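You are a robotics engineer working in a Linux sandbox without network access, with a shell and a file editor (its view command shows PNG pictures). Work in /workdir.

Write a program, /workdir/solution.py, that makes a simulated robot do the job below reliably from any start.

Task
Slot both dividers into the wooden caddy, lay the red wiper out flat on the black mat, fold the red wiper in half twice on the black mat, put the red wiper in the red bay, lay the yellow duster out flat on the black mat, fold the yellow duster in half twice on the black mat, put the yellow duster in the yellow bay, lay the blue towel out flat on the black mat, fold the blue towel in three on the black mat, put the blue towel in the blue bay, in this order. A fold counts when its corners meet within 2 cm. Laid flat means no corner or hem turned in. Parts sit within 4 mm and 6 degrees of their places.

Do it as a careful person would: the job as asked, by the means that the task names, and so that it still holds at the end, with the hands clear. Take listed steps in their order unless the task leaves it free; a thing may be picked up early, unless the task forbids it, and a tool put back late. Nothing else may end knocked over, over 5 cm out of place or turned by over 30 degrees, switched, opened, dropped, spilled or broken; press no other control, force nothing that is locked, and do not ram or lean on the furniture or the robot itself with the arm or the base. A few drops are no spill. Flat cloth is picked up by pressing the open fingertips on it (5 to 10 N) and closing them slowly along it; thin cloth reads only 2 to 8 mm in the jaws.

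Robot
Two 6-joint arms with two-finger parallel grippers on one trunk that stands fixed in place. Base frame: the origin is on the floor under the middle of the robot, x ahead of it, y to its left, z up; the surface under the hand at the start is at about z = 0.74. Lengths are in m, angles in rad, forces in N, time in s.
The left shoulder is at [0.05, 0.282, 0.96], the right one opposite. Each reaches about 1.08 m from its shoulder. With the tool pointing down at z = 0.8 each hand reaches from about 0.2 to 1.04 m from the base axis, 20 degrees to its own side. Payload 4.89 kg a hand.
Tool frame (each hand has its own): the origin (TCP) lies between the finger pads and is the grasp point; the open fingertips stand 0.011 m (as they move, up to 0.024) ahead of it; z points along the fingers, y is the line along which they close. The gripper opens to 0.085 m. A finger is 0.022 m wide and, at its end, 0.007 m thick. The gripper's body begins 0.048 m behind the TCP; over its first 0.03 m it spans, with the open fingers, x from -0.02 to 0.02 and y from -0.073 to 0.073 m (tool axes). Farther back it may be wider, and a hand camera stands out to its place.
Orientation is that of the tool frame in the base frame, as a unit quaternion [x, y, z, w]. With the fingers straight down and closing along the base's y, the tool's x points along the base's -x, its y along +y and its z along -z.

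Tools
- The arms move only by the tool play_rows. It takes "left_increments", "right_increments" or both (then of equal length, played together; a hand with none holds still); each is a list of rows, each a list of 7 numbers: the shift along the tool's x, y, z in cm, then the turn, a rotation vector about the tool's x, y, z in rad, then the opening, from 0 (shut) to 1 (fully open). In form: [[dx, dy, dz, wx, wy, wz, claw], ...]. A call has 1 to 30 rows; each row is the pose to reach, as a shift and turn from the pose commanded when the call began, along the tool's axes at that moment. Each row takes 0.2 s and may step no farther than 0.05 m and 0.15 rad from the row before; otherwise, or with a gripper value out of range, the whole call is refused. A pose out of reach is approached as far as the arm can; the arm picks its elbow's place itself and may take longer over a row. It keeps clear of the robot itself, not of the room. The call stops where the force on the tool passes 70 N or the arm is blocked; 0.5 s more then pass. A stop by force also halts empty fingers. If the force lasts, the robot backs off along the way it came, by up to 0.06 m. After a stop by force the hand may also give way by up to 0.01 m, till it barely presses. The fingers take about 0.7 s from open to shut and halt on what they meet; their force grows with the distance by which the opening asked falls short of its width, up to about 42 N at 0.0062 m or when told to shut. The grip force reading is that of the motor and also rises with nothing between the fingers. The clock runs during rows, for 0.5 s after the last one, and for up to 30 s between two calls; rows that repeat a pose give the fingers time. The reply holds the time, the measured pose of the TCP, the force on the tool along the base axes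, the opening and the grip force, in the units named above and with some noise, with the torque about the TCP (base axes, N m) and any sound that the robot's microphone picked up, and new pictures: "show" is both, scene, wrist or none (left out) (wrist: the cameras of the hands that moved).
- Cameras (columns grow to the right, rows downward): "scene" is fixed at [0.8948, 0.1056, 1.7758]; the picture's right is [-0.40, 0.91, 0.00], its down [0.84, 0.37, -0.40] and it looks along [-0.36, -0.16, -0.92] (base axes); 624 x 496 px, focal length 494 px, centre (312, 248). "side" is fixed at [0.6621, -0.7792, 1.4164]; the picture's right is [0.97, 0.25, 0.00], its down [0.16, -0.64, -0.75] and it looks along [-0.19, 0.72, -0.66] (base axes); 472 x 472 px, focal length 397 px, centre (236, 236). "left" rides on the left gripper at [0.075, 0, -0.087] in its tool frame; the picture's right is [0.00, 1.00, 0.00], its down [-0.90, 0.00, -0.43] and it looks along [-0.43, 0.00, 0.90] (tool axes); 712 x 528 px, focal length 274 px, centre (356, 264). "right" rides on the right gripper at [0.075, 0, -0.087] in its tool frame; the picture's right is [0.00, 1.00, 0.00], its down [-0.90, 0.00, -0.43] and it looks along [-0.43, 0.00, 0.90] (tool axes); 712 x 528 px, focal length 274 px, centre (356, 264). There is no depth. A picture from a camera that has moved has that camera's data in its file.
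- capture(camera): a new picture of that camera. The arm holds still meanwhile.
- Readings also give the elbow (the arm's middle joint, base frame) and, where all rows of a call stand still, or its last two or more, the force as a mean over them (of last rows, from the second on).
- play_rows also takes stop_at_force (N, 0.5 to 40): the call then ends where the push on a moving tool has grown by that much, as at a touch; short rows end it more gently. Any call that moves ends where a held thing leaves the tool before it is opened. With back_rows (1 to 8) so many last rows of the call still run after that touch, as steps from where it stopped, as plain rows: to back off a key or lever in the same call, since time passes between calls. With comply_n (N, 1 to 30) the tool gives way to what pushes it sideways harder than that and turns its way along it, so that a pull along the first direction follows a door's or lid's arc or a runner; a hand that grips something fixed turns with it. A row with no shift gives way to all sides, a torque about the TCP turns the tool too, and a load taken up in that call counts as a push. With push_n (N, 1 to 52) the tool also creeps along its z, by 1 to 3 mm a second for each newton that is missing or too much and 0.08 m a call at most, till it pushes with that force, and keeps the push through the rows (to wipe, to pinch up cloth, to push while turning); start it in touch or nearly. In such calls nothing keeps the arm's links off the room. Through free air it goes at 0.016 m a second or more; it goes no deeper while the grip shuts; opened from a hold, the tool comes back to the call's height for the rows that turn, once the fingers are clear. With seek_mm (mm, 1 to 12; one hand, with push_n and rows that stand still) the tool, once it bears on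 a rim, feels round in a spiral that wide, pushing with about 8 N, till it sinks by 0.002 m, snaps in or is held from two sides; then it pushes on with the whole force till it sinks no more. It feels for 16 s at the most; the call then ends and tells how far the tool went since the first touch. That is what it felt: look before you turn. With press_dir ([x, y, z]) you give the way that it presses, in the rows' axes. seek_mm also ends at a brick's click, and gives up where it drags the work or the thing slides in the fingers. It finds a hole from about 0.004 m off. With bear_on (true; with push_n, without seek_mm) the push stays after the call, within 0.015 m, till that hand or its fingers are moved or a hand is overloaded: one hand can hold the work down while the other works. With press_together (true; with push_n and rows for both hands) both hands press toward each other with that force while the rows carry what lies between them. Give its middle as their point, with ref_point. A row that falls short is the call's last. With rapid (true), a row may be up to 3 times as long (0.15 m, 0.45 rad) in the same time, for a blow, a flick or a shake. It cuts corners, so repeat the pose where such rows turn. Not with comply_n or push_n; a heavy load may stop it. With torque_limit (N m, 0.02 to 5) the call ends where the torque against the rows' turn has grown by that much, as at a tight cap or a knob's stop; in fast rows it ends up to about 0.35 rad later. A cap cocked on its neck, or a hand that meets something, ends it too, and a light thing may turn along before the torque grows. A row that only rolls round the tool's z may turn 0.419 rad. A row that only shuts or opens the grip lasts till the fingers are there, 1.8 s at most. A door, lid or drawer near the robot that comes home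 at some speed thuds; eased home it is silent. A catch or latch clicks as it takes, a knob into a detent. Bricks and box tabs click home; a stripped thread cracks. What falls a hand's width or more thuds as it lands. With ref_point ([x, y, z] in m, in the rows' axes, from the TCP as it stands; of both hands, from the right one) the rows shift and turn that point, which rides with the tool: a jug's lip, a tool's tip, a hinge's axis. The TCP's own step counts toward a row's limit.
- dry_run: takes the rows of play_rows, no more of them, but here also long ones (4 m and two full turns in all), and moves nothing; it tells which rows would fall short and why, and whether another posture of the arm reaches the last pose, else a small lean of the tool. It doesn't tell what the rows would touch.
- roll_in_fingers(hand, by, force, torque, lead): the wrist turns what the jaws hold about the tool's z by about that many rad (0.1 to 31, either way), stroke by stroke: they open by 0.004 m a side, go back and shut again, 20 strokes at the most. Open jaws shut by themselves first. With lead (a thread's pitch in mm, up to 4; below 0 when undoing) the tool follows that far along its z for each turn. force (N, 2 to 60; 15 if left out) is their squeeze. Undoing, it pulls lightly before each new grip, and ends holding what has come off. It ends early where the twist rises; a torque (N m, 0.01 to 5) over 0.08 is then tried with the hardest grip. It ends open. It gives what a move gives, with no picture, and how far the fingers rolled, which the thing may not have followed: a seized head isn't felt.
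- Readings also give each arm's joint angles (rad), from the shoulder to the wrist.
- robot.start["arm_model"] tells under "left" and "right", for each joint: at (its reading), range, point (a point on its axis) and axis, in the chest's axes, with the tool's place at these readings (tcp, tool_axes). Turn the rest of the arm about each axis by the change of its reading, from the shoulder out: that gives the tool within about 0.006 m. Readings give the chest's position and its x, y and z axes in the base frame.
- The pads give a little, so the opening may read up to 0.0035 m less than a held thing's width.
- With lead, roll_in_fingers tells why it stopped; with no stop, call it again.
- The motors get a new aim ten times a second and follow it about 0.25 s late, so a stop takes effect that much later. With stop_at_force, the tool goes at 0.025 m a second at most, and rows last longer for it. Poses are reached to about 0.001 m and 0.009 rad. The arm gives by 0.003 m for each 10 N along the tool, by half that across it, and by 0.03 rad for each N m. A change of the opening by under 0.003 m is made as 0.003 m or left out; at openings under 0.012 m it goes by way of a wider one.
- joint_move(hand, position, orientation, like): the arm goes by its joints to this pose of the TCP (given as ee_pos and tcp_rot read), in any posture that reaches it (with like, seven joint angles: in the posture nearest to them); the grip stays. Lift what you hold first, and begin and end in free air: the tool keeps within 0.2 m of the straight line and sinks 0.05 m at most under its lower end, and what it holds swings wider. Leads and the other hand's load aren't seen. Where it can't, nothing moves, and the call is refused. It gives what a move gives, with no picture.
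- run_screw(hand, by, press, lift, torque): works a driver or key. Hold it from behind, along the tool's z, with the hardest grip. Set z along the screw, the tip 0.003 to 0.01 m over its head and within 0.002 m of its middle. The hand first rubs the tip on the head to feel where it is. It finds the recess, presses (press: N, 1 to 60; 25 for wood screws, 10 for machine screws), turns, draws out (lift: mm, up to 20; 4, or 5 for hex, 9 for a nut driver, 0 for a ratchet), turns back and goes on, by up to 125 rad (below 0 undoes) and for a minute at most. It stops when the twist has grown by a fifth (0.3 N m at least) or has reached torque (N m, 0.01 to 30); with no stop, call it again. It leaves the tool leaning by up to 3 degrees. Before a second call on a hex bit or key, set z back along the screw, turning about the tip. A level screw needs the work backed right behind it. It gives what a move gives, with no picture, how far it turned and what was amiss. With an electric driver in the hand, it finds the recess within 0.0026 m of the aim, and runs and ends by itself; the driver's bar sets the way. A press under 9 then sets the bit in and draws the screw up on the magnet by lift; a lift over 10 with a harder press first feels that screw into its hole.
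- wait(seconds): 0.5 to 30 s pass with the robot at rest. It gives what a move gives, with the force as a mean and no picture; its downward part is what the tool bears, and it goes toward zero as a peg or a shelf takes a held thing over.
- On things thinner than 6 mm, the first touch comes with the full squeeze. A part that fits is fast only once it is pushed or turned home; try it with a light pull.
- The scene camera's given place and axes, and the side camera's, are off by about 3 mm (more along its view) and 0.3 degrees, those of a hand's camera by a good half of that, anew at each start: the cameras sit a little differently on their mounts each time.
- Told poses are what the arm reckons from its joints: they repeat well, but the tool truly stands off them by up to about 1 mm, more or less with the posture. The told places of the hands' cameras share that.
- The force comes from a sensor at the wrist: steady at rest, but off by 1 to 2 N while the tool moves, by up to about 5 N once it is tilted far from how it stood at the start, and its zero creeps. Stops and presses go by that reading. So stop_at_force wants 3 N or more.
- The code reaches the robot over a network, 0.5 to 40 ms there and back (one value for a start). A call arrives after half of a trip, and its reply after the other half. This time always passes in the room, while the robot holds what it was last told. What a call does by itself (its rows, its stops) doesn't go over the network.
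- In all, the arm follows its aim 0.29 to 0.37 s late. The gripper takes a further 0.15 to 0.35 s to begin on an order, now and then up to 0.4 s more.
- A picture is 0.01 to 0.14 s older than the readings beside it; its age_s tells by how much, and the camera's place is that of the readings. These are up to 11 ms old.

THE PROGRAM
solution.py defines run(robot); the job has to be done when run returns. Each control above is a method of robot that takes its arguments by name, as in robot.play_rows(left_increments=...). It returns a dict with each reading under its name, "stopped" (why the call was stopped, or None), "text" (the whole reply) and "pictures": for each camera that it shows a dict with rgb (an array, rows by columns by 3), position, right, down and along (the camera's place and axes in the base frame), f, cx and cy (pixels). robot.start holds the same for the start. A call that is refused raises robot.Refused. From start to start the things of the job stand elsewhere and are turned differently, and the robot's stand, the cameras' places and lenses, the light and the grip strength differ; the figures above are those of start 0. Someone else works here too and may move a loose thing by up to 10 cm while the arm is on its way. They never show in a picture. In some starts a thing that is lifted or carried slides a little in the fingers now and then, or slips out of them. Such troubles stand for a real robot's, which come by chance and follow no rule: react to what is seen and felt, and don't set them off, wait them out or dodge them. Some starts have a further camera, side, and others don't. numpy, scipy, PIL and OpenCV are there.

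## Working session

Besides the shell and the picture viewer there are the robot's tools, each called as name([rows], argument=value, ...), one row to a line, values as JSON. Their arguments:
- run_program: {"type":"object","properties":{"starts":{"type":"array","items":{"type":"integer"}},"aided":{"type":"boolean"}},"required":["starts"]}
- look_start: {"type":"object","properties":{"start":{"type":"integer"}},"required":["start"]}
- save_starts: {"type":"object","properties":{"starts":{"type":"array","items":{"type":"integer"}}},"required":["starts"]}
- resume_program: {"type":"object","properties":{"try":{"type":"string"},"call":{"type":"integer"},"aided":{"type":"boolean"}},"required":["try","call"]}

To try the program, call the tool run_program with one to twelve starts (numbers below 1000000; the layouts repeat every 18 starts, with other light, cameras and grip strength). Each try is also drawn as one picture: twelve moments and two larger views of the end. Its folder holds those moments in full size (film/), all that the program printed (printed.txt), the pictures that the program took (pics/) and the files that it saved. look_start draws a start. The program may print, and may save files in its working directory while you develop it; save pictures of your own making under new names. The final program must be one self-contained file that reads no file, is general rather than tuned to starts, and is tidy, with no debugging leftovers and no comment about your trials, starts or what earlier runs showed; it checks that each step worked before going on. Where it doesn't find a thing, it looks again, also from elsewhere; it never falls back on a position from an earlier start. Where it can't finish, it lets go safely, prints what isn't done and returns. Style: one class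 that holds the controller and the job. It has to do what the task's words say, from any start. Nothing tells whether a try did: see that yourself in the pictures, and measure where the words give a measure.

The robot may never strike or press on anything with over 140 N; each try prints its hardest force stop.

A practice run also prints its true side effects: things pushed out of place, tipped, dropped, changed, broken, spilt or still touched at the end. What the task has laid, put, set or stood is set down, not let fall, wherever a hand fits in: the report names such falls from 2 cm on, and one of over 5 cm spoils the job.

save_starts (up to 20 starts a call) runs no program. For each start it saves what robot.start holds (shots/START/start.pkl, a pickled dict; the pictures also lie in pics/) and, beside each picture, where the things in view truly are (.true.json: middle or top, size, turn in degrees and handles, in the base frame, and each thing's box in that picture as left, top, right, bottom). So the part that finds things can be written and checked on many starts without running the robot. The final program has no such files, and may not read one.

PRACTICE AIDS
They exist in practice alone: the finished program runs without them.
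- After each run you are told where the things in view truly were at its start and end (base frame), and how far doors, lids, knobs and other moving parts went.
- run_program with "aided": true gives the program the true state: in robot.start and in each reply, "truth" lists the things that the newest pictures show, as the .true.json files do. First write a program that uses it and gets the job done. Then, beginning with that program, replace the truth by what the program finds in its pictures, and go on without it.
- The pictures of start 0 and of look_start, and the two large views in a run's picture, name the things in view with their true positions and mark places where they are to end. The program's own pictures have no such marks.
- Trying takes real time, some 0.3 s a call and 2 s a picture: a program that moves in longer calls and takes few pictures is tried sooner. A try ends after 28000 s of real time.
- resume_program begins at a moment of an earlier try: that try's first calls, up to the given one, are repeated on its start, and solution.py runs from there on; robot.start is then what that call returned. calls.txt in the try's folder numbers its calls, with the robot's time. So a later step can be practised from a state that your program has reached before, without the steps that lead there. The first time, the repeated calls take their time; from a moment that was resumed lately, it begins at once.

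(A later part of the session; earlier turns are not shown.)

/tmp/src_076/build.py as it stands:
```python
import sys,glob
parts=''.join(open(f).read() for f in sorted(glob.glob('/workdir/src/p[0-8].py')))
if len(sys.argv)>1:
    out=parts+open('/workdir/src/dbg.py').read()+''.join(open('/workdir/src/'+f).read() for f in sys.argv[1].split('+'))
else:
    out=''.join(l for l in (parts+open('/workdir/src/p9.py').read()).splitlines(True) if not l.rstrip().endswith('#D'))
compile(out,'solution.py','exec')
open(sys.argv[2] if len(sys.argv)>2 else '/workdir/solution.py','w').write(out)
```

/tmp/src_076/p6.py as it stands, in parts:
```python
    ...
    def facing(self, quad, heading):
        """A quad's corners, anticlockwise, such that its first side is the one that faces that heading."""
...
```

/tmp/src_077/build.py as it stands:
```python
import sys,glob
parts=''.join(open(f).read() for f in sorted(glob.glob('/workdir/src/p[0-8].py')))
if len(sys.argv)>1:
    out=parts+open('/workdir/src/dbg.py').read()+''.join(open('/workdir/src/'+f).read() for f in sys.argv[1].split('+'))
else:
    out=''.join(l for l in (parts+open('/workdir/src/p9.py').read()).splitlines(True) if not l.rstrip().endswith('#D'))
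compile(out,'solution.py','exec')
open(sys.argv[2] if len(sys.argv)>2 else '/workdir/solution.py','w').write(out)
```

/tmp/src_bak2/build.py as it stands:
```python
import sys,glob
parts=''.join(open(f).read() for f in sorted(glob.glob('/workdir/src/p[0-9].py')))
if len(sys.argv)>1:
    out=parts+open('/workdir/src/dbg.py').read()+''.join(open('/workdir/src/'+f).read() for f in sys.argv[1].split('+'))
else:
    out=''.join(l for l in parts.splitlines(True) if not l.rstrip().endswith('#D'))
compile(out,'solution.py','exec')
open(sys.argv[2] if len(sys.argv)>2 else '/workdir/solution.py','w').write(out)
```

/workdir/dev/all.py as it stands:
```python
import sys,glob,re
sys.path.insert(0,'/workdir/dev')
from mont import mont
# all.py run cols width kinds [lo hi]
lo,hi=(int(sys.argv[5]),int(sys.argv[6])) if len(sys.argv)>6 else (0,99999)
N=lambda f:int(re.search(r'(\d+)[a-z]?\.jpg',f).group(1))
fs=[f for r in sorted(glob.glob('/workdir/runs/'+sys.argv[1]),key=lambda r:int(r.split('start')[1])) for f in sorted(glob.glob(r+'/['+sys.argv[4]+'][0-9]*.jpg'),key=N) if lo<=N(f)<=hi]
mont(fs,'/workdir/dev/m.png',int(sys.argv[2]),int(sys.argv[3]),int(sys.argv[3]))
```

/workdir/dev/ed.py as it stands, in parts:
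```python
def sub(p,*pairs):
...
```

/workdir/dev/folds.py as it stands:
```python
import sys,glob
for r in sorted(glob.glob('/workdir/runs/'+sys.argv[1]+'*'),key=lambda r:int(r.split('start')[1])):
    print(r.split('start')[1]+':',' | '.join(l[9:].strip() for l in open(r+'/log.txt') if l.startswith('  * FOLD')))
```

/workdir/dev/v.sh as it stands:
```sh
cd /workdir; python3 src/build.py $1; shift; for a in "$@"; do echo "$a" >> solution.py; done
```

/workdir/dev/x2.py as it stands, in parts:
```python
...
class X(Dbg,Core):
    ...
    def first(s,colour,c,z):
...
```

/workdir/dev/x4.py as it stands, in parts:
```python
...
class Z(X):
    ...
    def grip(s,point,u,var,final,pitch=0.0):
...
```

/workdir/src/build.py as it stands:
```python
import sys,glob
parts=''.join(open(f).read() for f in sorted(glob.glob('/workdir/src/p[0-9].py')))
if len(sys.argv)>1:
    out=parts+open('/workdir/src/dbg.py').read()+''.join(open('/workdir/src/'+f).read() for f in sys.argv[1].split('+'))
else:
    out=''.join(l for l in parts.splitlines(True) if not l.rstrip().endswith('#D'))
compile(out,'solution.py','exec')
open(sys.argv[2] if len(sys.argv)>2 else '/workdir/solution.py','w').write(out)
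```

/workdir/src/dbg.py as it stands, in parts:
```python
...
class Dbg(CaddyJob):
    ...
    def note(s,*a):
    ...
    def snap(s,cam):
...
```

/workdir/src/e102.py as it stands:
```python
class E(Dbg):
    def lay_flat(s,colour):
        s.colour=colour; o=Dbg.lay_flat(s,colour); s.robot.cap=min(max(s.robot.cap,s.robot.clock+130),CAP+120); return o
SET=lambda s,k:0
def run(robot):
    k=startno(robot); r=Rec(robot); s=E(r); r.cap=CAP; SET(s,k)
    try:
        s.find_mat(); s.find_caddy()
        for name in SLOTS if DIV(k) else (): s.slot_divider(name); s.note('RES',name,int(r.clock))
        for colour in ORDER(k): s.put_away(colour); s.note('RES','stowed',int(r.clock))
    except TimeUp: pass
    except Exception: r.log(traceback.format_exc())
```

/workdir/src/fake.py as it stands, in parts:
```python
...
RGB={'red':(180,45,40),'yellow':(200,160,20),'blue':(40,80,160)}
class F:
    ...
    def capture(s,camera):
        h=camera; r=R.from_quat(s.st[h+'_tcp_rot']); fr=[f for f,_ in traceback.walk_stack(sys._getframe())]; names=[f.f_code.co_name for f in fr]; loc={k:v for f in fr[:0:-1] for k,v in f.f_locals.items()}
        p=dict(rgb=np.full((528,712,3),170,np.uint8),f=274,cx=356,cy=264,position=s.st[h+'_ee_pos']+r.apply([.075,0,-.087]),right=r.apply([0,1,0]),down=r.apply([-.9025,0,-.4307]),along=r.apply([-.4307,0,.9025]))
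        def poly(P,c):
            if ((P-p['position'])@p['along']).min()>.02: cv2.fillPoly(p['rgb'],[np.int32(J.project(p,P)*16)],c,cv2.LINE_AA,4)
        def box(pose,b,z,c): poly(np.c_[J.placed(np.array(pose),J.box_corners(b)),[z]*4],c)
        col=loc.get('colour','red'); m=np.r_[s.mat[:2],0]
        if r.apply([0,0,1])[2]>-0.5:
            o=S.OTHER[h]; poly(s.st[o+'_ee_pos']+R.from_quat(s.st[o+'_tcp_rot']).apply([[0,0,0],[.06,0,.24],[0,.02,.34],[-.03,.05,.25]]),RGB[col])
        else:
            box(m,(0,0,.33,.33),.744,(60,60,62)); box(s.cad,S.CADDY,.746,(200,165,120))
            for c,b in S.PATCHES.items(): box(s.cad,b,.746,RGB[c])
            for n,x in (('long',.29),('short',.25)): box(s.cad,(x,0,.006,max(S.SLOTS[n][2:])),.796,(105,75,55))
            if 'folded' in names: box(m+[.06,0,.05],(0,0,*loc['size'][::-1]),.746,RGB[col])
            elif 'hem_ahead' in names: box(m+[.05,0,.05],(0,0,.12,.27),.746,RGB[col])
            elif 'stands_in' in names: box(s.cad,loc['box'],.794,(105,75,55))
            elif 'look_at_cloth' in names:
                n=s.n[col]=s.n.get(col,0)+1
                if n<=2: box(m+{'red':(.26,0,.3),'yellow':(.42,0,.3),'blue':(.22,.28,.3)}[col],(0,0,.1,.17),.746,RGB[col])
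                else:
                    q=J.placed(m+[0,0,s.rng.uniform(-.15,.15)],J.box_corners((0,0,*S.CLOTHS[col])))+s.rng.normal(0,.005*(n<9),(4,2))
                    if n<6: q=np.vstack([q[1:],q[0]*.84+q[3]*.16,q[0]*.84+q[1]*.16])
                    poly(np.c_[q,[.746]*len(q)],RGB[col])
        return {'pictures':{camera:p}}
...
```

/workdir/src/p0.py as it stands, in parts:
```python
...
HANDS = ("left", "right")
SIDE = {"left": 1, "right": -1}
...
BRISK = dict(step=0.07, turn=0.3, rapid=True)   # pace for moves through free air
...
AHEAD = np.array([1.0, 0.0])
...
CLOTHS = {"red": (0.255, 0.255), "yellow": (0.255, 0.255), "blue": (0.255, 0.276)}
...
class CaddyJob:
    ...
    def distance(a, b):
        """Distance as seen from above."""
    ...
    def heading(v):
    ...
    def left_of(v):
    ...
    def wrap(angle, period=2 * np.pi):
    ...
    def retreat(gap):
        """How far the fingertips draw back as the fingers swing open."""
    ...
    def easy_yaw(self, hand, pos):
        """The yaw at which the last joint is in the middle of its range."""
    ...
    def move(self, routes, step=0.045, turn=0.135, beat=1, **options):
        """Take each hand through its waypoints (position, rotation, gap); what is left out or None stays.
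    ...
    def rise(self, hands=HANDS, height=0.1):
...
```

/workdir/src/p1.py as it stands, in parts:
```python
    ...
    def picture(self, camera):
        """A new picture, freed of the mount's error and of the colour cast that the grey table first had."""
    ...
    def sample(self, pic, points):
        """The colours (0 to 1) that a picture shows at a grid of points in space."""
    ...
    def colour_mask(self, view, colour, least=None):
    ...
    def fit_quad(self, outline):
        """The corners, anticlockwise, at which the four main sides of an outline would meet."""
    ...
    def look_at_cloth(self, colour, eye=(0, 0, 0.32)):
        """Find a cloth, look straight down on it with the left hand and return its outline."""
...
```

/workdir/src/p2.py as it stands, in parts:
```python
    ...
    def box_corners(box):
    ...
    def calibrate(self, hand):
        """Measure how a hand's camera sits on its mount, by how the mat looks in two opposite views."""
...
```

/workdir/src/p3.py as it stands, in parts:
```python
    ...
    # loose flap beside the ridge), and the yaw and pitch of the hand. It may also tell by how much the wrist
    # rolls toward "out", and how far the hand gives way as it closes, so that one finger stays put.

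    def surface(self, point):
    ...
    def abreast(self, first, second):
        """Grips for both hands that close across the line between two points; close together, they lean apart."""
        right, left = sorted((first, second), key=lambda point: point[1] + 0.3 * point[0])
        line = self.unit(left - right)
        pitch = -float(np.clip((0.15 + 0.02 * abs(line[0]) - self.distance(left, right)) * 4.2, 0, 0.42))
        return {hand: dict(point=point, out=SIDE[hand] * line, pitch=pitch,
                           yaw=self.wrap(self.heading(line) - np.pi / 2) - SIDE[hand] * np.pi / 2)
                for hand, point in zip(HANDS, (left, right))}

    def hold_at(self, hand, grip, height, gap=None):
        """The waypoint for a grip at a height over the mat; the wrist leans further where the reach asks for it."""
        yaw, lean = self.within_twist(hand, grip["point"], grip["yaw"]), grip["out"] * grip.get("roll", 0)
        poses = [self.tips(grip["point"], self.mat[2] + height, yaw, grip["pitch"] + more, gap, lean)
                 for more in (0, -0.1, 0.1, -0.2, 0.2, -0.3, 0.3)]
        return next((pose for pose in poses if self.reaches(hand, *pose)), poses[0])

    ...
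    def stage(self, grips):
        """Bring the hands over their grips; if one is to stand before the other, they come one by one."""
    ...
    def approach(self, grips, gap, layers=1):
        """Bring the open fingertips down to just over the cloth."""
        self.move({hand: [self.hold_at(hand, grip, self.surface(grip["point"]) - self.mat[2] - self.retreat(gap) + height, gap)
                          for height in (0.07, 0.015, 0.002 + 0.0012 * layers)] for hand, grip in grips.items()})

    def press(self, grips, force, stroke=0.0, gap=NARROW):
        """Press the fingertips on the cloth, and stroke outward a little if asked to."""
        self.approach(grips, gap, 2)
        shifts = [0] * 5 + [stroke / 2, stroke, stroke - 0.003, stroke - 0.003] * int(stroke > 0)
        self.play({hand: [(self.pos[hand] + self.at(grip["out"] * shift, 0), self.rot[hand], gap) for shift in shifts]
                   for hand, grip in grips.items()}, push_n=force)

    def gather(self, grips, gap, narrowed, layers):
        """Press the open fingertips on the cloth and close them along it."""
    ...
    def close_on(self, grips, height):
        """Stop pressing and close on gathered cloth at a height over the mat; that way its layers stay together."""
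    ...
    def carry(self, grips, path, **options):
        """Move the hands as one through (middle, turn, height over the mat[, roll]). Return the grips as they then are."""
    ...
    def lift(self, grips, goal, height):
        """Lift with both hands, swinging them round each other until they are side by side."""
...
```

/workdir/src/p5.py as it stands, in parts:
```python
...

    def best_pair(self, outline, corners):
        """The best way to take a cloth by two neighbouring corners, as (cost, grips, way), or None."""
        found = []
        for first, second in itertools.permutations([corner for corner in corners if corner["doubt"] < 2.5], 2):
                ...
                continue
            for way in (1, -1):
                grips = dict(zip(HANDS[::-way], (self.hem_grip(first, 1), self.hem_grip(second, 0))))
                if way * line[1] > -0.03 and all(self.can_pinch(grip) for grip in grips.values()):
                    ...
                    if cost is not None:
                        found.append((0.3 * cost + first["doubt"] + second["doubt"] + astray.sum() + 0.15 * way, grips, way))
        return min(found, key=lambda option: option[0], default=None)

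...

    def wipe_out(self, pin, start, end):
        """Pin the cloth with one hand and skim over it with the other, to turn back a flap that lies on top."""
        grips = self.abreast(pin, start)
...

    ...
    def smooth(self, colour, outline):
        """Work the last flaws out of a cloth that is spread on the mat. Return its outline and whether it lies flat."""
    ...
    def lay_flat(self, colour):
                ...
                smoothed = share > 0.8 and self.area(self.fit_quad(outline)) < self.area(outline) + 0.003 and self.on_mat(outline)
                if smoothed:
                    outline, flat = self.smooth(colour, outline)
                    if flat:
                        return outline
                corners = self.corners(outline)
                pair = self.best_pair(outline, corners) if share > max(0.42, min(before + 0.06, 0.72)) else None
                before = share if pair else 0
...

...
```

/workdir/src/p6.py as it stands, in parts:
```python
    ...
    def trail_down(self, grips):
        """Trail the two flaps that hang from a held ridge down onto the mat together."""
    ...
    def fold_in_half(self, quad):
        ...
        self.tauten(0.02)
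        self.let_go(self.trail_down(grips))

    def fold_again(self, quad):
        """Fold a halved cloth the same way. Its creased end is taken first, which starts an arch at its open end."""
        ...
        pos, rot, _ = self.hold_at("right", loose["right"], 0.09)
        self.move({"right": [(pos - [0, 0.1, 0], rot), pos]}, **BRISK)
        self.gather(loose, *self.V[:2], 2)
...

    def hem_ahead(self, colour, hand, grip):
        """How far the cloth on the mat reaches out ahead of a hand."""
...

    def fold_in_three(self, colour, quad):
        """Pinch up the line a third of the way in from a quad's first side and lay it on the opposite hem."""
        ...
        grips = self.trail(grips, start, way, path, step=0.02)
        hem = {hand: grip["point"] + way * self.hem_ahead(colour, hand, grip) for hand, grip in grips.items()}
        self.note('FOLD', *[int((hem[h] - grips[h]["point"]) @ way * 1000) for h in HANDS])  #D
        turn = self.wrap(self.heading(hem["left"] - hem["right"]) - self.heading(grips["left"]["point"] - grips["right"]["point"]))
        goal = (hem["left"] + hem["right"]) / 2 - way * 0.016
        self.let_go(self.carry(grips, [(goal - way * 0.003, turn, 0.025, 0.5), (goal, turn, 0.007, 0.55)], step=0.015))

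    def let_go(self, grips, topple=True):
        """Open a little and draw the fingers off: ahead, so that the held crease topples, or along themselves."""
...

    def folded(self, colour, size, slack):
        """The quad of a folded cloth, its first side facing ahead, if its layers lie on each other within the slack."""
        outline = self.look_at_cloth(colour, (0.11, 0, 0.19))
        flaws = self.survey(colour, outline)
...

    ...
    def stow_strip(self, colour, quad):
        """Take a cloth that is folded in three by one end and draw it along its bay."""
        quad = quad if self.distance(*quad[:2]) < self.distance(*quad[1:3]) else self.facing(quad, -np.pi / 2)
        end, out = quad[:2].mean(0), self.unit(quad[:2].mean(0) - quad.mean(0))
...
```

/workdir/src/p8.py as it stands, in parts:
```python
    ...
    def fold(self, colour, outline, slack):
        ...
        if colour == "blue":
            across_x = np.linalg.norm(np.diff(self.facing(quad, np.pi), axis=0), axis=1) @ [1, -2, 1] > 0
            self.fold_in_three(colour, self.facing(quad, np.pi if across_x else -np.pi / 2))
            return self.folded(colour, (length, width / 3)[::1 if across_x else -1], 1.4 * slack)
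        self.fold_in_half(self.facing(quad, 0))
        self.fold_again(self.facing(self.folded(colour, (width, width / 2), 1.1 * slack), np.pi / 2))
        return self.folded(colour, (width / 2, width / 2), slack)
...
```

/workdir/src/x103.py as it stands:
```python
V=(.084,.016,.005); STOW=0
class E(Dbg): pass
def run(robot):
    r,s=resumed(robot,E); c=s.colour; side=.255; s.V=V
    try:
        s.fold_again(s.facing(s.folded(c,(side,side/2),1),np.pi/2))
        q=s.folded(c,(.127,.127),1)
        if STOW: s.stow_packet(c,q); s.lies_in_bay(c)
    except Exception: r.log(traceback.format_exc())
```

```bash
cd /workdir && python3 - <<'E'
import sys; sys.path.insert(0,'dev')
from ed import sub
sub('p3.py',('''        return {hand: dict(point=point, out=SIDE[hand] * line, pitch=pitch,''','''
    def hold_at'''),'''        grips = {}
        for hand, point in zip(HANDS, (left, right)):
            yaw = self.wrap(self.heading(line) - np.pi / 2) - SIDE[hand] * np.pi / 2
            strained = abs(yaw - self.easy_yaw(hand, point)) > 2.5 and self.distance(left, right) > 0.235
            grips[hand] = dict(point=point, out=SIDE[hand] * line, pitch=pitch, yaw=yaw + SIDE[hand] * np.pi * strained)
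        return grips
''',
('''        """Bring the open fingertips down to just over the cloth."""''','''
    def press'''),'''        """Bring the open fingertips down to just over the cloth."""
        self.move({hand: [self.hold_at(hand, dict(grip, point=grip["point"] - grip.get("slant", 0) * height),
                                       self.surface(grip["point"]) - self.mat[2] - self.retreat(gap) + height, gap)
                          for height in (0.07, 0.015, 0.002 + 0.0012 * layers)] for hand, grip in grips.items()})
''','''    # rolls toward "out", and how far the hand gives way as it closes, so that one finger stays put.''',
'''    # rolls toward "out", the slant at which the hand comes down, and how far it gives way as it closes,
    # so that one finger stays put.''')
sub('p6.py','''        self.let_go(self.trail_down(grips))
''','''        self.pat_down(self.trail_down(grips))
''',
('''        self.move({"right": [(pos - [0, 0.1, 0], rot), pos]}, **BRISK)''','''    def fold_in_three'''),
'''        self.move({"right": [(pos - [0, 0.1, 0], rot), pos, pos, pos]}, **BRISK)
        shift = self.extent(colour, "right", loose["right"]).mean()
        self.note('FOLD', 'c%.1f' % (shift * 1000))  #D
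        loose["right"]["point"] = loose["right"]["point"] + loose["right"]["out"] * np.clip(shift, -0.008, 0.008)
        self.gather(loose, *self.V[:2], 2)
        self.snap('right')  #D
        self.close_on(loose, self.V[2])
        self.let_go(self.trail_down(self.lift({**creased, **loose}, self.mat[:2] - AHEAD * 0.13, 0.14)), topple=False)

    def extent(self, colour, hand, grip):
        """How far the cloth on the mat reaches behind and ahead of a grip, as the hand over it sees it."""
        ticks = np.arange(-0.145, 0.145, 0.0005)
        grid = grip["point"] + ticks[:, None, None] * grip["out"] + np.linspace(-0.022, 0.022, 45)[:, None] * self.left_of(grip["out"])
        mask = self.colour_mask(self.sample(self.picture(hand), np.dstack([grid, np.full(grid.shape[:2], self.mat[2] + 0.002)])), colour)
        covered = ticks[mask.sum(1) > 3]
        return np.array([covered.min(initial=0), covered.max(initial=0)])

''','def fold_again(self, quad)','def fold_again(self, colour, quad)',
'self.hem_ahead(colour, hand, grip)','self.extent(colour, hand, grip)[1]',
'way * 0.016','way * 0.021',
'''        self.let_go(self.carry(grips, [(goal''','''        self.pat_down(self.carry(grips, [(goal''',
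'''    def folded(''','''    def pat_down(self, grips):
        """Let go of a crease, push it over and press it flat."""
        self.let_go(grips)
        out, (left, right) = grips["left"]["out"], (grips[hand]["point"] for hand in HANDS)
        pats = [{"left": dict(point=left + share * (right - left) + out * 0.015, out=out, slant=out,
                              yaw=self.wrap(self.heading(out) + 0.7, np.pi) - 0.7, pitch=0.0)} for share in (0.2, 0.8)]
        self.stage(pats[0])
        for pat in pats:
            self.press(pat, 6, gap=0.08)
            self.rise(pat, 0.07)

    def folded(''',
'''self.look_at_cloth(colour, (0.11, 0, 0.19))''','''self.look_at_cloth(colour, (0.11, 0, 0.19) if size[1] < 0.2 else (0, 0.05, 0.25))''')
sub('p8.py','self.fold_again(self.facing','self.fold_again(colour, self.facing','1.4 * slack','2 * slack')
sub('fake.py',"elif 'hem_ahead' in names: box(m+[.05,0,.05],(0,0,.12,.27),.746,RGB[col])","elif 'extent' in names: box(m+[0,0,.05],(0,0,.25,.27),.746,RGB[col])",
"J.box_corners((0,0,*S.CLOTHS[col]))","J.box_corners((0,0,*S.CLOTHS[col][::int(os.environ.get('W',1))]))")
sub('x103.py','s.fold_again(s.facing','[s.calibrate(h) for h in HANDS]; s.fold_again(c,s.facing')
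E
sh dev/v.sh e102.py CAP=1330 "DIV=lambda k:0" "ORDER=lambda k:['red','blue']"; python3 src/fake.py 0 7 8 14 17 | cut -c1-500;  W=-1 python3 src/fake.py 0 7 8 14 17 | cut -c1-500; sh dev/v.sh x103.py "V=(.084,0.,.005)" STOW=1
```

```text
0 439 S; Sh249; W; F; W; s4:8; S; Sh248; W; F; W; s4:9; s4:14; P {'reach left stretch/press', 'reach left release/rise', 'reach left stretch/leave', 'reach left drag_down/release'}
7 442 S; Sh249; W; F; W; s1:10; s5:12; s0:15; S; Sh249; W; F; W; s2:8; s0:14; s5:14 set()
8 435 S; Sh249; W; F; W; s5:8; s0:15; s2:11; S; Sh248; W; F; W; s4:9; s5:11 set()
14 388 S; Sh249; W; F; W; s5:14; S; Sh249; W; F; W set()
17 402 S; Sh249; W; F; W; s4:27; s5:9; S; Sh249; W; F; W {'reach left drag_down/release'}
trouble: the corners of the blue cloth do not meet
trouble: the corners of the blue cloth do not meet
trouble: the corners of the blue cloth do not meet
trouble: the corners of the blue cloth do not meet
trouble: the corners of the blue cloth do not meet
trouble: the corners of the blue cloth do not meet
trouble: the corners of the blue cloth do not meet
trouble: the corners of the blue cloth do not meet
0 622 S; Sh249; W; F; W; s4:8; S; Sh248; W; F; W; s4:10; s4:13; s3:12; TROUBLE the corners of the blue cloth do not meet; TROUBLE the corners of the blue cloth do not meet; TROUBLE the corners of the blue cloth do not meet; TROUBLE the corners of the blue cloth do not meet; TROUBLE the corners of the blue {'touch fold/fold_in_three', 'reach left drag_down/release', 'reach left stretch/press', 'reach left release/rise', 'touch let_go/leave', 'touch pat_down/let_go'}
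Traceback (most recent call last):
  File "/workdir/solution.py", line 1624, in run
    for colour in ORDER(k): s.put_away(colour); s.note('RES','stowed',int(r.clock))
                            ~~~~~~~~~~^^^^^^^^
  File "/workdir/solution.py", line 1464, in put_away
    raise RuntimeError(f"the {colour} cloth could not be folded and stowed")
RuntimeError: the blue cloth could not be folded and stowedtrouble: the corners of the blue cloth do not meet
trouble: the corners of the blue cloth do not meet
trouble: the corners of the blue cloth do not meet
trouble: the corners of the blue cloth do not meet
trouble: the corners of the blue cloth do not meet
trouble: the corners of the blue cloth do not meet
trouble: the corners of the blue cloth do not meet
trouble: the corners of the blue cloth do not meet
7 645 S; Sh249; W; F; W; s1:10; s5:12; s0:15; S; Sh249; W; F; W; s2:7; s0:14; s5:13; TROUBLE the corners of the blue cloth do not meet; TROUBLE the corners of the blue cloth do not meet; TROUBLE the corners of the blue cloth do not meet; TROUBLE the corners of the blue cloth do not meet; TROUBLE the corne {'touch let_go/leave'}
Traceback (most recent call last):
  File "/workdir/solution.py", line 1624, in run
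    for colour in ORDER(k): s.put_away(colour); s.note('RES','stowed',int(r.clock))
                            ~~~~~~~~~~^^^^^^^^
  File "/workdir/solution.py", line 1464, in put_away
    raise RuntimeError(f"the {colour} cloth could not be folded and stowed")
RuntimeError: the blue cloth could not be folded and stowedtrouble: the corners of the blue cloth do not meet
trouble: the corners of the blue cloth do not meet
trouble: the corners of the blue cloth do not meet
trouble: the corners of the blue cloth do not meet
trouble: the corners of the blue cloth do not meet
trouble: the corners of the blue cloth do not meet
trouble: the corners of the blue cloth do not meet
trouble: the corners of the blue cloth do not meet
8 632 S; Sh249; W; F; W; s5:8; s0:15; s2:11; S; Sh248; W; F; W; s4:9; s5:14; TROUBLE the corners of the blue cloth do not meet; TROUBLE the corners of the blue cloth do not meet; TROUBLE the corners of the blue cloth do not meet; TROUBLE the corners of the blue cloth do not meet; TROUBLE the corners of th {'reach right let_go/leave', 'reach right pat_down/let_go', 'touch let_go/leave', 'touch pat_down/let_go'}
Traceback (most recent call last):
  File "/workdir/solution.py", line 1624, in run
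    for colour in ORDER(k): s.put_away(colour); s.note('RES','stowed',int(r.clock))
                            ~~~~~~~~~~^^^^^^^^
  File "/workdir/solution.py", line 1464, in put_away
    raise RuntimeError(f"the {colour} cloth could not be folded and stowed")
RuntimeError: the blue cloth could not be folded and stowedtrouble: the corners of the blue cloth do not meet
trouble: the corners of the blue cloth do not meet
trouble: the corners of the blue cloth do not meet
trouble: the corners of the blue cloth do not meet
trouble: the corners of the blue cloth do not meet
trouble: the corners of the blue cloth do not meet
trouble: the corners of the blue cloth do not meet
trouble: the corners of the blue cloth do not meet
14 624 S; Sh249; W; F; W; s5:14; S; Sh249; W; F; W; TROUBLE the corners of the blue cloth do not meet; P; s4:16; TROUBLE the corners of the blue cloth do not meet; TROUBLE the corners of the blue cloth do not meet; TROUBLE the corners of the blue cloth do not meet; TROUBLE the corners of the blue cloth do  {'touch let_go/leave'}
Traceback (most recent call last):
  File "/workdir/solution.py", line 1624, in run
    for colour in ORDER(k): s.put_away(colour); s.note('RES','stowed',int(r.clock))
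                            ~~~~~~~~~~^^^^^^^^
  File "/workdir/solution.py", line 1464, in put_away
    raise RuntimeError(f"the {colour} cloth could not be folded and stowed")
RuntimeError: the blue cloth could not be folded and stowedtrouble: the corners of the blue cloth do not meet
trouble: the corners of the blue cloth do not meet
trouble: the corners of the blue cloth do not meet
trouble: the corners of the blue cloth do not meet
trouble: the corners of the blue cloth do not meet
trouble: the corners of the blue cloth do not meet
trouble: the corners of the blue cloth do not meet
trouble: the corners of the blue cloth do not meet
17 610 S; Sh249; W; F; W; s4:27; s5:9; S; Sh249; W; F; W; TROUBLE the corners of the blue cloth do not meet; s5:23; TROUBLE the corners of the blue cloth do not meet; TROUBLE the corners of the blue cloth do not meet; TROUBLE the corners of the blue cloth do not meet; TROUBLE the corners of the blue cloth  {'touch fold/fold_in_three', 'reach right let_go/leave', 'reach left drag_down/release', 'reach right pat_down/let_go', 'touch let_go/leave', 'touch pat_down/let_go'}
Traceback (most recent call last):
  File "/workdir/solution.py", line 1624, in run
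    for colour in ORDER(k): s.put_away(colour); s.note('RES','stowed',int(r.clock))
                            ~~~~~~~~~~^^^^^^^^
  File "/workdir/solution.py", line 1464, in put_away
    raise RuntimeError(f"the {colour} cloth could not be folded and stowed")
RuntimeError: the blue cloth could not be folded and stowed
```

```bash
cd /workdir && python3 - <<'E'
import sys; sys.path.insert(0,'dev')
from ed import sub
sub('p3.py',('''        grips = {}
        for hand, point in zip(HANDS, (left, right)):''','''
    def hold_at'''),'''        return {hand: dict(point=point, out=SIDE[hand] * line, pitch=pitch,
                           yaw=self.wrap(self.heading(line) - np.pi / 2) - SIDE[hand] * np.pi / 2)
                for hand, point in zip(HANDS, (left, right))}
''')
sub('p5.py','def best_pair(self, outline, corners):','def best_pair(self, colour, outline, corners):',
'''by two neighbouring corners, as (cost''','''by two neighbouring corners, those of a long hem if it can, as (cost''',
'''            for way in (1, -1):
                grips = dict(zip''','''            doubt = first["doubt"] + second["doubt"] + astray.sum() + 100 * np.ptp(CLOTHS[colour]) * (span < 0.26)
            for way in (1, -1):
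                grips = dict(zip''',
'''0.3 * cost + first["doubt"] + second["doubt"] + astray.sum() + 0.15''','0.3 * cost + doubt + 0.15',
'''    def wipe_out(''','''    def lies_lengthwise(self, outline):
        """Whether the long hems of a cloth run away from the robot; then the hands cannot fold it side by side."""
        quad = self.facing(self.fit_quad(outline), 0)
        return self.distance(quad[:2].mean(0), quad[2:].mean(0)) > max(self.distance(quad[1:3].mean(0), quad[::3].mean(0)), 0.263)

    def wipe_out(''',
'''                if smoothed:
                    outline, flat = self.smooth(colour, outline)
                    if flat:''','''                if smoothed and not self.lies_lengthwise(outline):
                    outline, flat = self.smooth(colour, outline)
                    if flat and not self.lies_lengthwise(outline):''','self.best_pair(outline, corners)','self.best_pair(colour, outline, corners)')
sub('p8.py',('''            across_x =''','''        self.fold_in_half'''),'''            self.fold_in_three(colour, self.facing(quad, np.pi))
            return self.folded(colour, (length, width / 3), 2 * slack)
''')
sub('p6.py',' if size[1] < 0.2 else (0, 0.05, 0.25))',')','''out=out, slant=out,
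                              yaw=self.wrap(self.heading(out) + 0.7, np.pi) - 0.7, pitch=0.0)}''','''out=out, slant=out,
                              yaw=self.heading(out), pitch=0.0)}''',
'''        quad = quad if self.distance(*quad[:2]) < self.distance(*quad[1:3]) else self.facing(quad, -np.pi / 2)''','''        quad = self.facing(quad, -np.pi / 2)''')
sub('fake.py',"S.CLOTHS[col][::int(os.environ.get('W',1))]","S.CLOTHS[col][::int(os.environ.get('W',1)) if n<14 else 1]")
E
sh dev/v.sh e102.py CAP=1330 "DIV=lambda k:0" "ORDER=lambda k:['blue']"; W=-1 python3 src/fake.py 0 7 8 14 17 2>&1 | cut -c1-300 | head -20; sh dev/v.sh x103.py "V=(.084,0.,.005)" STOW=1
```

```text
0 410 S; Sh249; F; F; F; P; P; P; P; P; P; P; P {'reach left drag_down/release', 'touch pinch/lifts', 'touch pinch/gather', 'reach left release/rise'}
7 407 S; Sh249; F; F; F; P; P; P; P; P; P; P; P {'reach right release/rise', 'reach left spread_out/drag_down', 'touch pinch/lifts', 'touch spread_out/lift', 'reach left spread_out/tauten', 'reach right drag_down/release', 'touch pinch/gather'}
8 410 S; Sh249; F; F; F; P; P; P; P; P; P; P; P {'reach right spread_out/drag_down', 'touch pinch/lifts', 'reach right spread_out/tauten', 'reach right spread_out/lift', 'touch pinch/gather'}
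14 409 S; Sh249; F; F; F; P; P; P; P; P; P; P; P {'reach left drag_down/release', 'touch pinch/lifts', 'touch pinch/gather'}
17 411 S; Sh249; F; F; F; P; P; P; P; P; P; P; P {'reach left drag_down/release', 'touch pinch/lifts', 'touch pinch/gather'}
```

resume_program(try="078_start9", call=95, aided=true)

```text
start 9: the program ran to its end; ended at 239 s after 45 calls; force stops 0; side effects: none; picture: runs/105_start9/film.png
truly, at the start (base frame, m): long divider middle [0.884, -0.261, 0.772], turned -75.0 degrees; short divider middle [0.845, -0.272, 0.772], turned -75.0 degrees; red wiper middle [0.755, 0.108, 0.756], its own corners [[0.705, 0.199, 0.759], [0.694, 0.117, 0.741], [0.8, 0.088, 0.741], [0.738, 0.187, 0.745]], 21% lying open; black mat top [0.512, 0.075, 0.744], turned -90.0 degrees; red bay top [0.472, -0.205, 0.746], turned -90.0 degrees; yellow duster middle [0.954, 0.109, 0.756], its own corners [[0.992, 0.213, 0.743], [0.954, 0.131, 0.74], [0.879, 0.003, 0.741], [0.961, 0.138, 0.777]], 23% lying open; yellow bay top [0.662, -0.205, 0.746], turned -90.0 degrees; blue towel middle [0.748, 0.371, 0.756], its own corners [[0.781, 0.459, 0.741], [0.807, 0.351, 0.742], [0.753, 0.256, 0.744], [0.641, 0.367, 0.741]], 29% lying open; blue bay top [0.567, -0.36, 0.746], turned -90.0 degrees; wooden caddy middle [0.567, -0.275, 0.762], turned -90.0 degrees; red scrap tray middle [0.727, 0.515, 0.756], turned -90.0 degrees; divider rest middle [0.864, -0.267, 0.752], turned -75.0 degrees
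truly, at the end (base frame, m): long divider middle [0.884, -0.261, 0.772], turned -75.0 degrees; short divider middle [0.845, -0.272, 0.772], turned -75.0 degrees; red wiper middle [0.582, 0.077, 0.749], its own corners [[0.528, 0.018, 0.745], [0.505, 0.036, 0.745], [0.527, 0.012, 0.745], [0.532, 0.01, 0.747]], 28% lying open; black mat top [0.512, 0.075, 0.744], turned -90.0 degrees; red bay top [0.472, -0.205, 0.746], turned -90.0 degrees; yellow duster middle [0.954, 0.109, 0.756], its own corners [[0.992, 0.213, 0.743], [0.954, 0.131, 0.74], [0.879, 0.003, 0.741], [0.961, 0.138, 0.777]], 23% lying open; yellow bay top [0.662, -0.205, 0.746], turned -90.0 degrees; blue towel middle [0.748, 0.371, 0.756], its own corners [[0.781, 0.459, 0.741], [0.807, 0.351, 0.742], [0.753, 0.256, 0.744], [0.641, 0.367, 0.741]], 29% lying open; blue bay top [0.567, -0.36, 0.746], turned -90.0 degrees; wooden caddy middle [0.567, -0.275, 0.762], turned -90.0 degrees; divider rest middle [0.864, -0.267, 0.752], turned -75.0 degrees; red scrap tray middle [0.727, 0.515, 0.756], turned -90.0 degrees
```

```bash
cd /workdir; python3 dev/folds.py 105; grep -A3 "MOUNT\|Traceback" runs/105*/log.txt | grep -v '^#' | cut -c1-200; tail -3 runs/105*/log.txt | cut -c1-200; python3 dev/all.py '105*' 4 400 fg
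```

```text
9: Q257/129/256/128 a3 L2,-2 R5,-1 h10 | c0.5 | air -3,1 19,-12 -3,4 -14,6 | down -8,2 19,-11 -2,5 -10,5 =33 h41 | Q126/129/132/143 a15 o3.2 o8.8 -8,2 19,-12 -2,4 -8,6 =32 h17
Traceback (most recent call last):
  File "solution.py", line 1624, in run
    if STOW: s.stow_packet(c,q); s.lies_in_bay(c)
             ~~~~~~~~~~~~~^^^^^
RuntimeError: a pinch came up empty
```

View /workdir/dev/m.png

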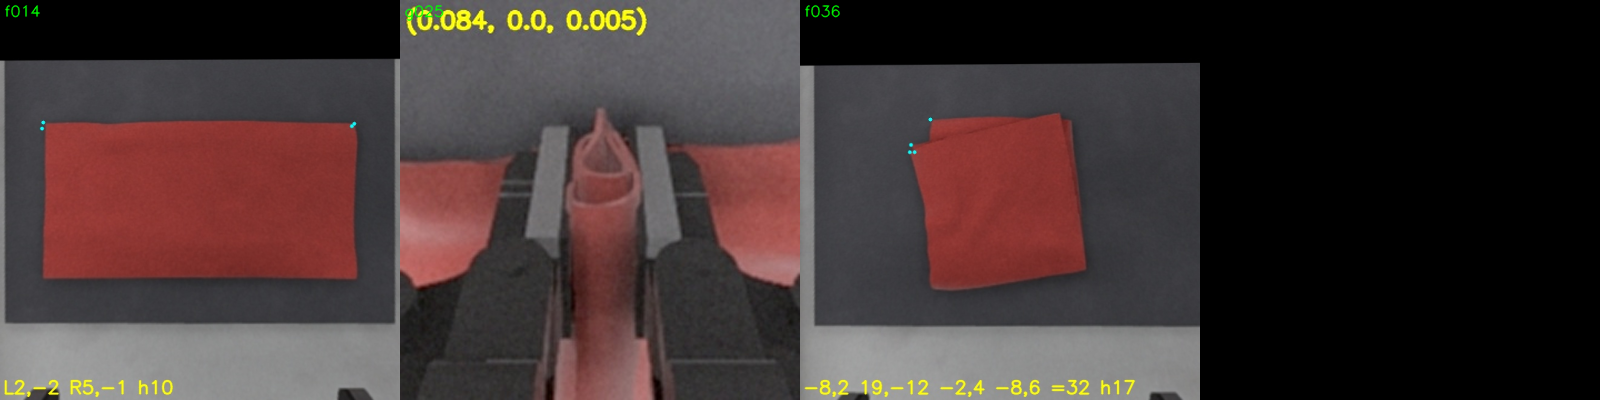

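```bash
cd /workdir; sed -i 's/\[s.calibrate(h) for h in HANDS\]; //' src/x103.py; sh dev/v.sh x103.py "V=(.056,.037,.008)" STOW=1
```

```text
(no output)
```

resume_program(try="078_start9", call=95, aided=true)

```text
start 9: the program ran to its end; ended at 218 s after 36 calls; force stops 0; side effects: none; picture: runs/106_start9/film.png
truly, at the start (base frame, m): long divider middle [0.884, -0.261, 0.772], turned -75.0 degrees; short divider middle [0.845, -0.272, 0.772], turned -75.0 degrees; red wiper middle [0.755, 0.108, 0.756], its own corners [[0.705, 0.199, 0.759], [0.694, 0.117, 0.741], [0.8, 0.088, 0.741], [0.738, 0.187, 0.745]], 21% lying open; black mat top [0.512, 0.075, 0.744], turned -90.0 degrees; red bay top [0.472, -0.205, 0.746], turned -90.0 degrees; yellow duster middle [0.954, 0.109, 0.756], its own corners [[0.992, 0.213, 0.743], [0.954, 0.131, 0.74], [0.879, 0.003, 0.741], [0.961, 0.138, 0.777]], 23% lying open; yellow bay top [0.662, -0.205, 0.746], turned -90.0 degrees; blue towel middle [0.748, 0.371, 0.756], its own corners [[0.781, 0.459, 0.741], [0.807, 0.351, 0.742], [0.753, 0.256, 0.744], [0.641, 0.367, 0.741]], 29% lying open; blue bay top [0.567, -0.36, 0.746], turned -90.0 degrees; wooden caddy middle [0.567, -0.275, 0.762], turned -90.0 degrees; red scrap tray middle [0.727, 0.515, 0.756], turned -90.0 degrees; divider rest middle [0.864, -0.267, 0.752], turned -75.0 degrees
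truly, at the end (base frame, m): long divider middle [0.884, -0.261, 0.772], turned -75.0 degrees; short divider middle [0.845, -0.272, 0.772], turned -75.0 degrees; red wiper middle [0.549, 0.081, 0.748], its own corners [[0.491, 0.022, 0.745], [0.48, 0.029, 0.745], [0.479, 0.028, 0.746], [0.488, 0.023, 0.749]], 26% lying open; black mat top [0.512, 0.075, 0.744], turned -90.0 degrees; red bay top [0.472, -0.205, 0.746], turned -90.0 degrees; yellow duster middle [0.954, 0.109, 0.756], its own corners [[0.992, 0.213, 0.743], [0.954, 0.131, 0.74], [0.879, 0.003, 0.741], [0.961, 0.138, 0.777]], 23% lying open; yellow bay top [0.662, -0.205, 0.746], turned -90.0 degrees; blue towel middle [0.748, 0.371, 0.756], its own corners [[0.781, 0.459, 0.741], [0.807, 0.351, 0.742], [0.753, 0.256, 0.744], [0.641, 0.367, 0.741]], 29% lying open; blue bay top [0.567, -0.36, 0.746], turned -90.0 degrees; wooden caddy middle [0.567, -0.275, 0.762], turned -90.0 degrees; divider rest middle [0.864, -0.267, 0.752], turned -75.0 degrees; red scrap tray middle [0.727, 0.515, 0.756], turned -90.0 degrees
```

resume_program(try="078_start1", call=72, aided=true)

```text
start 1: the program ran to its end; ended at 194 s after 41 calls; force stops 0; side effects: none; picture: runs/107_start1/film.png
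truly, at the start (base frame, m): long divider middle [0.806, -0.235, 0.772], turned -95.0 degrees; short divider middle [0.766, -0.232, 0.772], turned -95.0 degrees; red wiper middle [0.73, -0.007, 0.757], its own corners [[0.682, 0.086, 0.741], [0.691, -0.011, 0.741], [0.792, -0.046, 0.741], [0.757, 0.059, 0.741]], 25% lying open; black mat top [0.462, 0.025, 0.744], turned -90.0 degrees; red bay top [0.422, -0.255, 0.746], turned -90.0 degrees; yellow duster middle [0.959, 0.036, 0.754], its own corners [[0.949, 0.148, 0.745], [0.959, 0.052, 0.741], [0.945, -0.09, 0.741], [1.03, 0.049, 0.741]], 26% lying open; yellow bay top [0.612, -0.255, 0.746], turned -90.0 degrees; blue towel middle [0.72, 0.284, 0.754], its own corners [[0.732, 0.382, 0.741], [0.773, 0.289, 0.741], [0.73, 0.195, 0.741], [0.595, 0.231, 0.741]], 33% lying open; blue bay top [0.517, -0.41, 0.746], turned -90.0 degrees; wooden caddy middle [0.517, -0.325, 0.762], turned -90.0 degrees; divider rest middle [0.786, -0.234, 0.752], turned -95.0 degrees
truly, at the end (base frame, m): long divider middle [0.806, -0.235, 0.772], turned -94.0 degrees; short divider middle [0.766, -0.232, 0.772], turned -95.0 degrees; red wiper middle [0.73, -0.007, 0.757], its own corners [[0.682, 0.086, 0.741], [0.691, -0.011, 0.741], [0.792, -0.046, 0.741], [0.757, 0.059, 0.741]], 25% lying open; black mat top [0.462, 0.025, 0.744], turned -90.0 degrees; red bay top [0.427, -0.254, 0.746], turned -90.0 degrees; yellow duster middle [0.61, -0.252, 0.749], its own corners [[0.556, -0.314, 0.747], [0.545, -0.307, 0.747], [0.543, -0.309, 0.75], [0.548, -0.313, 0.75]], 26% lying open; yellow bay top [0.617, -0.255, 0.746], turned -90.0 degrees; blue towel middle [0.72, 0.284, 0.754], its own corners [[0.732, 0.382, 0.741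], [0.773, 0.289, 0.741], [0.73, 0.195, 0.741], [0.595, 0.231, 0.741]], 33% lying open; blue bay top [0.521, -0.41, 0.746], turned -90.0 degrees; wooden caddy middle [0.521, -0.324, 0.762], turned -90.0 degrees; red scrap tray middle [0.677, 0.465, 0.756], turned -90.0 degrees; blue impeller middle [0.627, 0.59, 0.758], turned -78.0 degrees; divider rest middle [0.786, -0.234, 0.752], turned -95.0 degrees; cracked impeller middle [0.737, 0.59, 0.758], turned -90.0 degrees; short stitching lock middle [0.672, -0.64, 0.748], turned -96.0 degrees
```

```bash
cd /workdir; for n in 106 107; do python3 dev/folds.py $n; tail -1 runs/$n*/log.txt | cut -c1-100; done; python3 dev/all.py '10[67]*' 4 400 fg
```

```text
9: Q257/129/256/128 a3 L2,-2 R5,-1 h10 | c0.8 | air -2,1 5,-4 5,-1 -7,5 | down -7,0 5,-6 5,0 -4,6 =16 h32 | Q126/132/133/137 a5 o4.0 o4.0 -6,1 5,-6 5,0 -3,6 =15 h22

1: Q256/129/252/126 a3 L0,-1 R2,3 h9 | c2.0 | air -3,-6 2,-2 4,2 -3,6 | down -6,-3 2,-4 -2,6 4,1 =11 h26 | Q126/126/131/137 a3 o5.9 o2.9 -6,-3 3,-4 -2,6 5,1 =12 h14 | air -2,2 5,-3 3,-2 -5,2 | down -8,3 3,-4 5,-2 -1,2 =14 h20 | BAY o2.0/2.0 -8,3 3,-4 5,-2 0,2 =14 h15
  * FOLD BAY o2.0/2.0 -8,3 3,-4 5,-2 0,2 =14 h15
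```

View /workdir/dev/m.png

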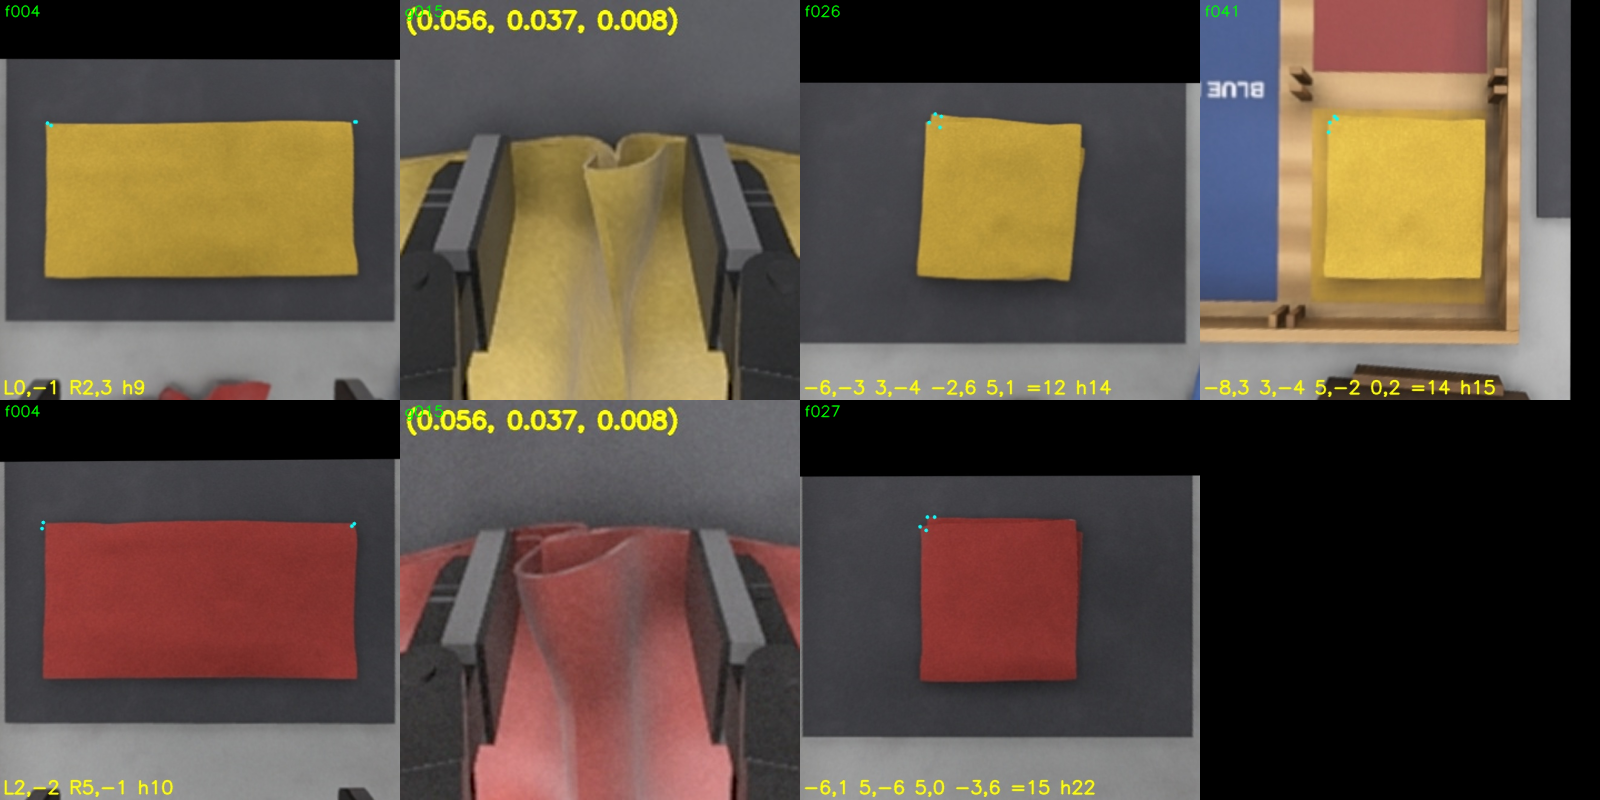

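```bash
cd /workdir; tail -22 runs/106*/log.txt | cut -c1-210; tail -16 runs/107*/log.txt | cut -c1-200
```

```text
  * SEE red  o4.0 o4.0 A174 28%
  * FOLD Q126/132/133/137 a5 o4.0 o4.0 -6,1 5,-6 5,0 -3,6 =15 h22
#28 204.5 {'rapid': True} | L [0.6204,0.13,0.8793] F[0.4,-1.2,-1.0] o84.8 | R [0.6244,0.0235,0.882] F[-0.2,2.3,1.9] o84.8
#29 208.3  | L [0.6213,0.1299,0.7761] F[0.5,-1.2,-0.1] o18.0 | R [0.6233,0.0248,0.7757] F[0.4,2.3,2.2] o17.6
#30 209.5  | L [0.6212,0.13,0.7748] F[0.3,-1.0,-0.1] o18.0 | R [0.6233,0.0249,0.774] F[0.1,2.8,1.9] o17.6
#31 211.2  | L [0.6213,0.13,0.7751] F[0.2,-0.9,1.2] o2.0 | R [0.6233,0.0249,0.7739] F[0.3,2.6,1.9] o0.0
#32 212.0  | L [0.6209,0.1303,0.794] F[0.6,-1.0,-1.1] o2.0 | R [0.6231,0.0248,0.7939] F[0.1,2.2,1.8] o0.0
#33 212.9  | L [0.6216,0.1301,0.7789] F[0.6,-0.6,-0.4] o2.0 | R [0.6236,0.0248,0.7775] F[-0.2,2.5,2.5] o0.0
#34 214.3 {'push_n': 5} | L [0.6182,0.1288,0.774] F[1.9,-0.6,3.2] o2.4 T[0.09, 0.23, -0.11] | R [0.6209,0.0255,0.775] F[-0.4,2.1,2.4] o0.0 T[-0.35, -0.27, 0.1]
#35 217.0  | L [0.6427,0.1293,0.7705] F[-0.7,-1.5,2.4] o52.0 | R [0.6465,0.0256,0.7722] F[-1.8,2.4,4.0] o51.2
#36 218.1  | L [0.6431,0.1291,0.8392] F[0.8,-1.3,-0.4] o50.4 | R [0.6464,0.0257,0.8391] F[0.4,2.3,2.1] o50.0
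Traceback (most recent call last):
  File "solution.py", line 1624, in run
    if STOW: s.stow_packet(c,q); s.lies_in_bay(c)
             ~~~~~~~~~~~~~^^^^^
  File "solution.py", line 1388, in stow_packet
    self.close_on(grips, 0.005)
    ~~~~~~~~~~~~~^^^^^^^^^^^^^^
  File "solution.py", line 840, in close_on
    raise RuntimeError("a pinch came up empty")
RuntimeError: a pinch came up empty

#29 169.5  | L [0.5685,0.077,0.7741] F[1.5,-0.3,1.7] o18.0 | R [0.5669,-0.0283,0.7743] F[-1.1,0.0,-0.1] o17.6
#30 171.1  | L [0.5687,0.0768,0.7747] F[1.4,-0.6,3.2] o2.3 | R [0.567,-0.0284,0.7753] F[-1.9,-0.4,2.8] o2.0
#31 172.0  | L [0.5683,0.0771,0.7941] F[1.0,-0.4,0.0] o2.0 | R [0.5669,-0.0287,0.7945] F[-1.8,-0.3,-0.4] o2.0
#32 174.9  | L [0.4654,0.0774,0.947] F[1.0,0.5,-0.7] o2.0 | R [0.4647,-0.0278,0.9475] F[0.1,0.1,0.0] o2.0
#33 178.6  | L [0.5134,-0.2024,0.9073] F[1.0,-0.4,1.3] o2.0 | R [0.513,-0.3072,0.9086] F[-1.1,-0.2,0.0] o2.0
#34 178.6 capture{'camera': 'left'}
  * FOLD air -2,2 5,-3 3,-2 -5,2
#35 181.3  | L [0.6725,-0.2023,0.7803] F[-0.5,-0.2,4.2] o2.3 | R [0.6724,-0.3077,0.7808] F[-1.5,-0.3,2.7] o2.0
#36 181.3 capture{'camera': 'left'}
  * FOLD down -8,3 3,-4 5,-2 -1,2 =14 h20
#37 184.4  | L [0.6855,-0.1946,0.8322] F[1.1,-0.4,0.7] o17.3 | R [0.6848,-0.3153,0.833] F[-1.0,0.1,0.3] o17.3
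#38 186.4  | L [0.6842,-0.2016,0.8674] F[1.6,-0.4,0.7] o34.4 | R [0.6855,-0.3877,0.8866] F[-0.6,-0.1,0.0] o34.0 TXT left hand out of reach, approached as far as the arm can: row 7 (row 7: joint 3 at i
#39 189.8 {'rapid': True} | L [0.4901,0.4057,1.0109] F[0.2,0.2,-0.1] o84.8
#40 193.7 {'rapid': True} | R [0.6119,-0.3138,1.0418] F[0.7,0.5,-0.2] o85.1
#41 193.7 capture{'camera': 'right'}
  * FOLD BAY o2.0/2.0 -8,3 3,-4 5,-2 0,2 =14 h15
```

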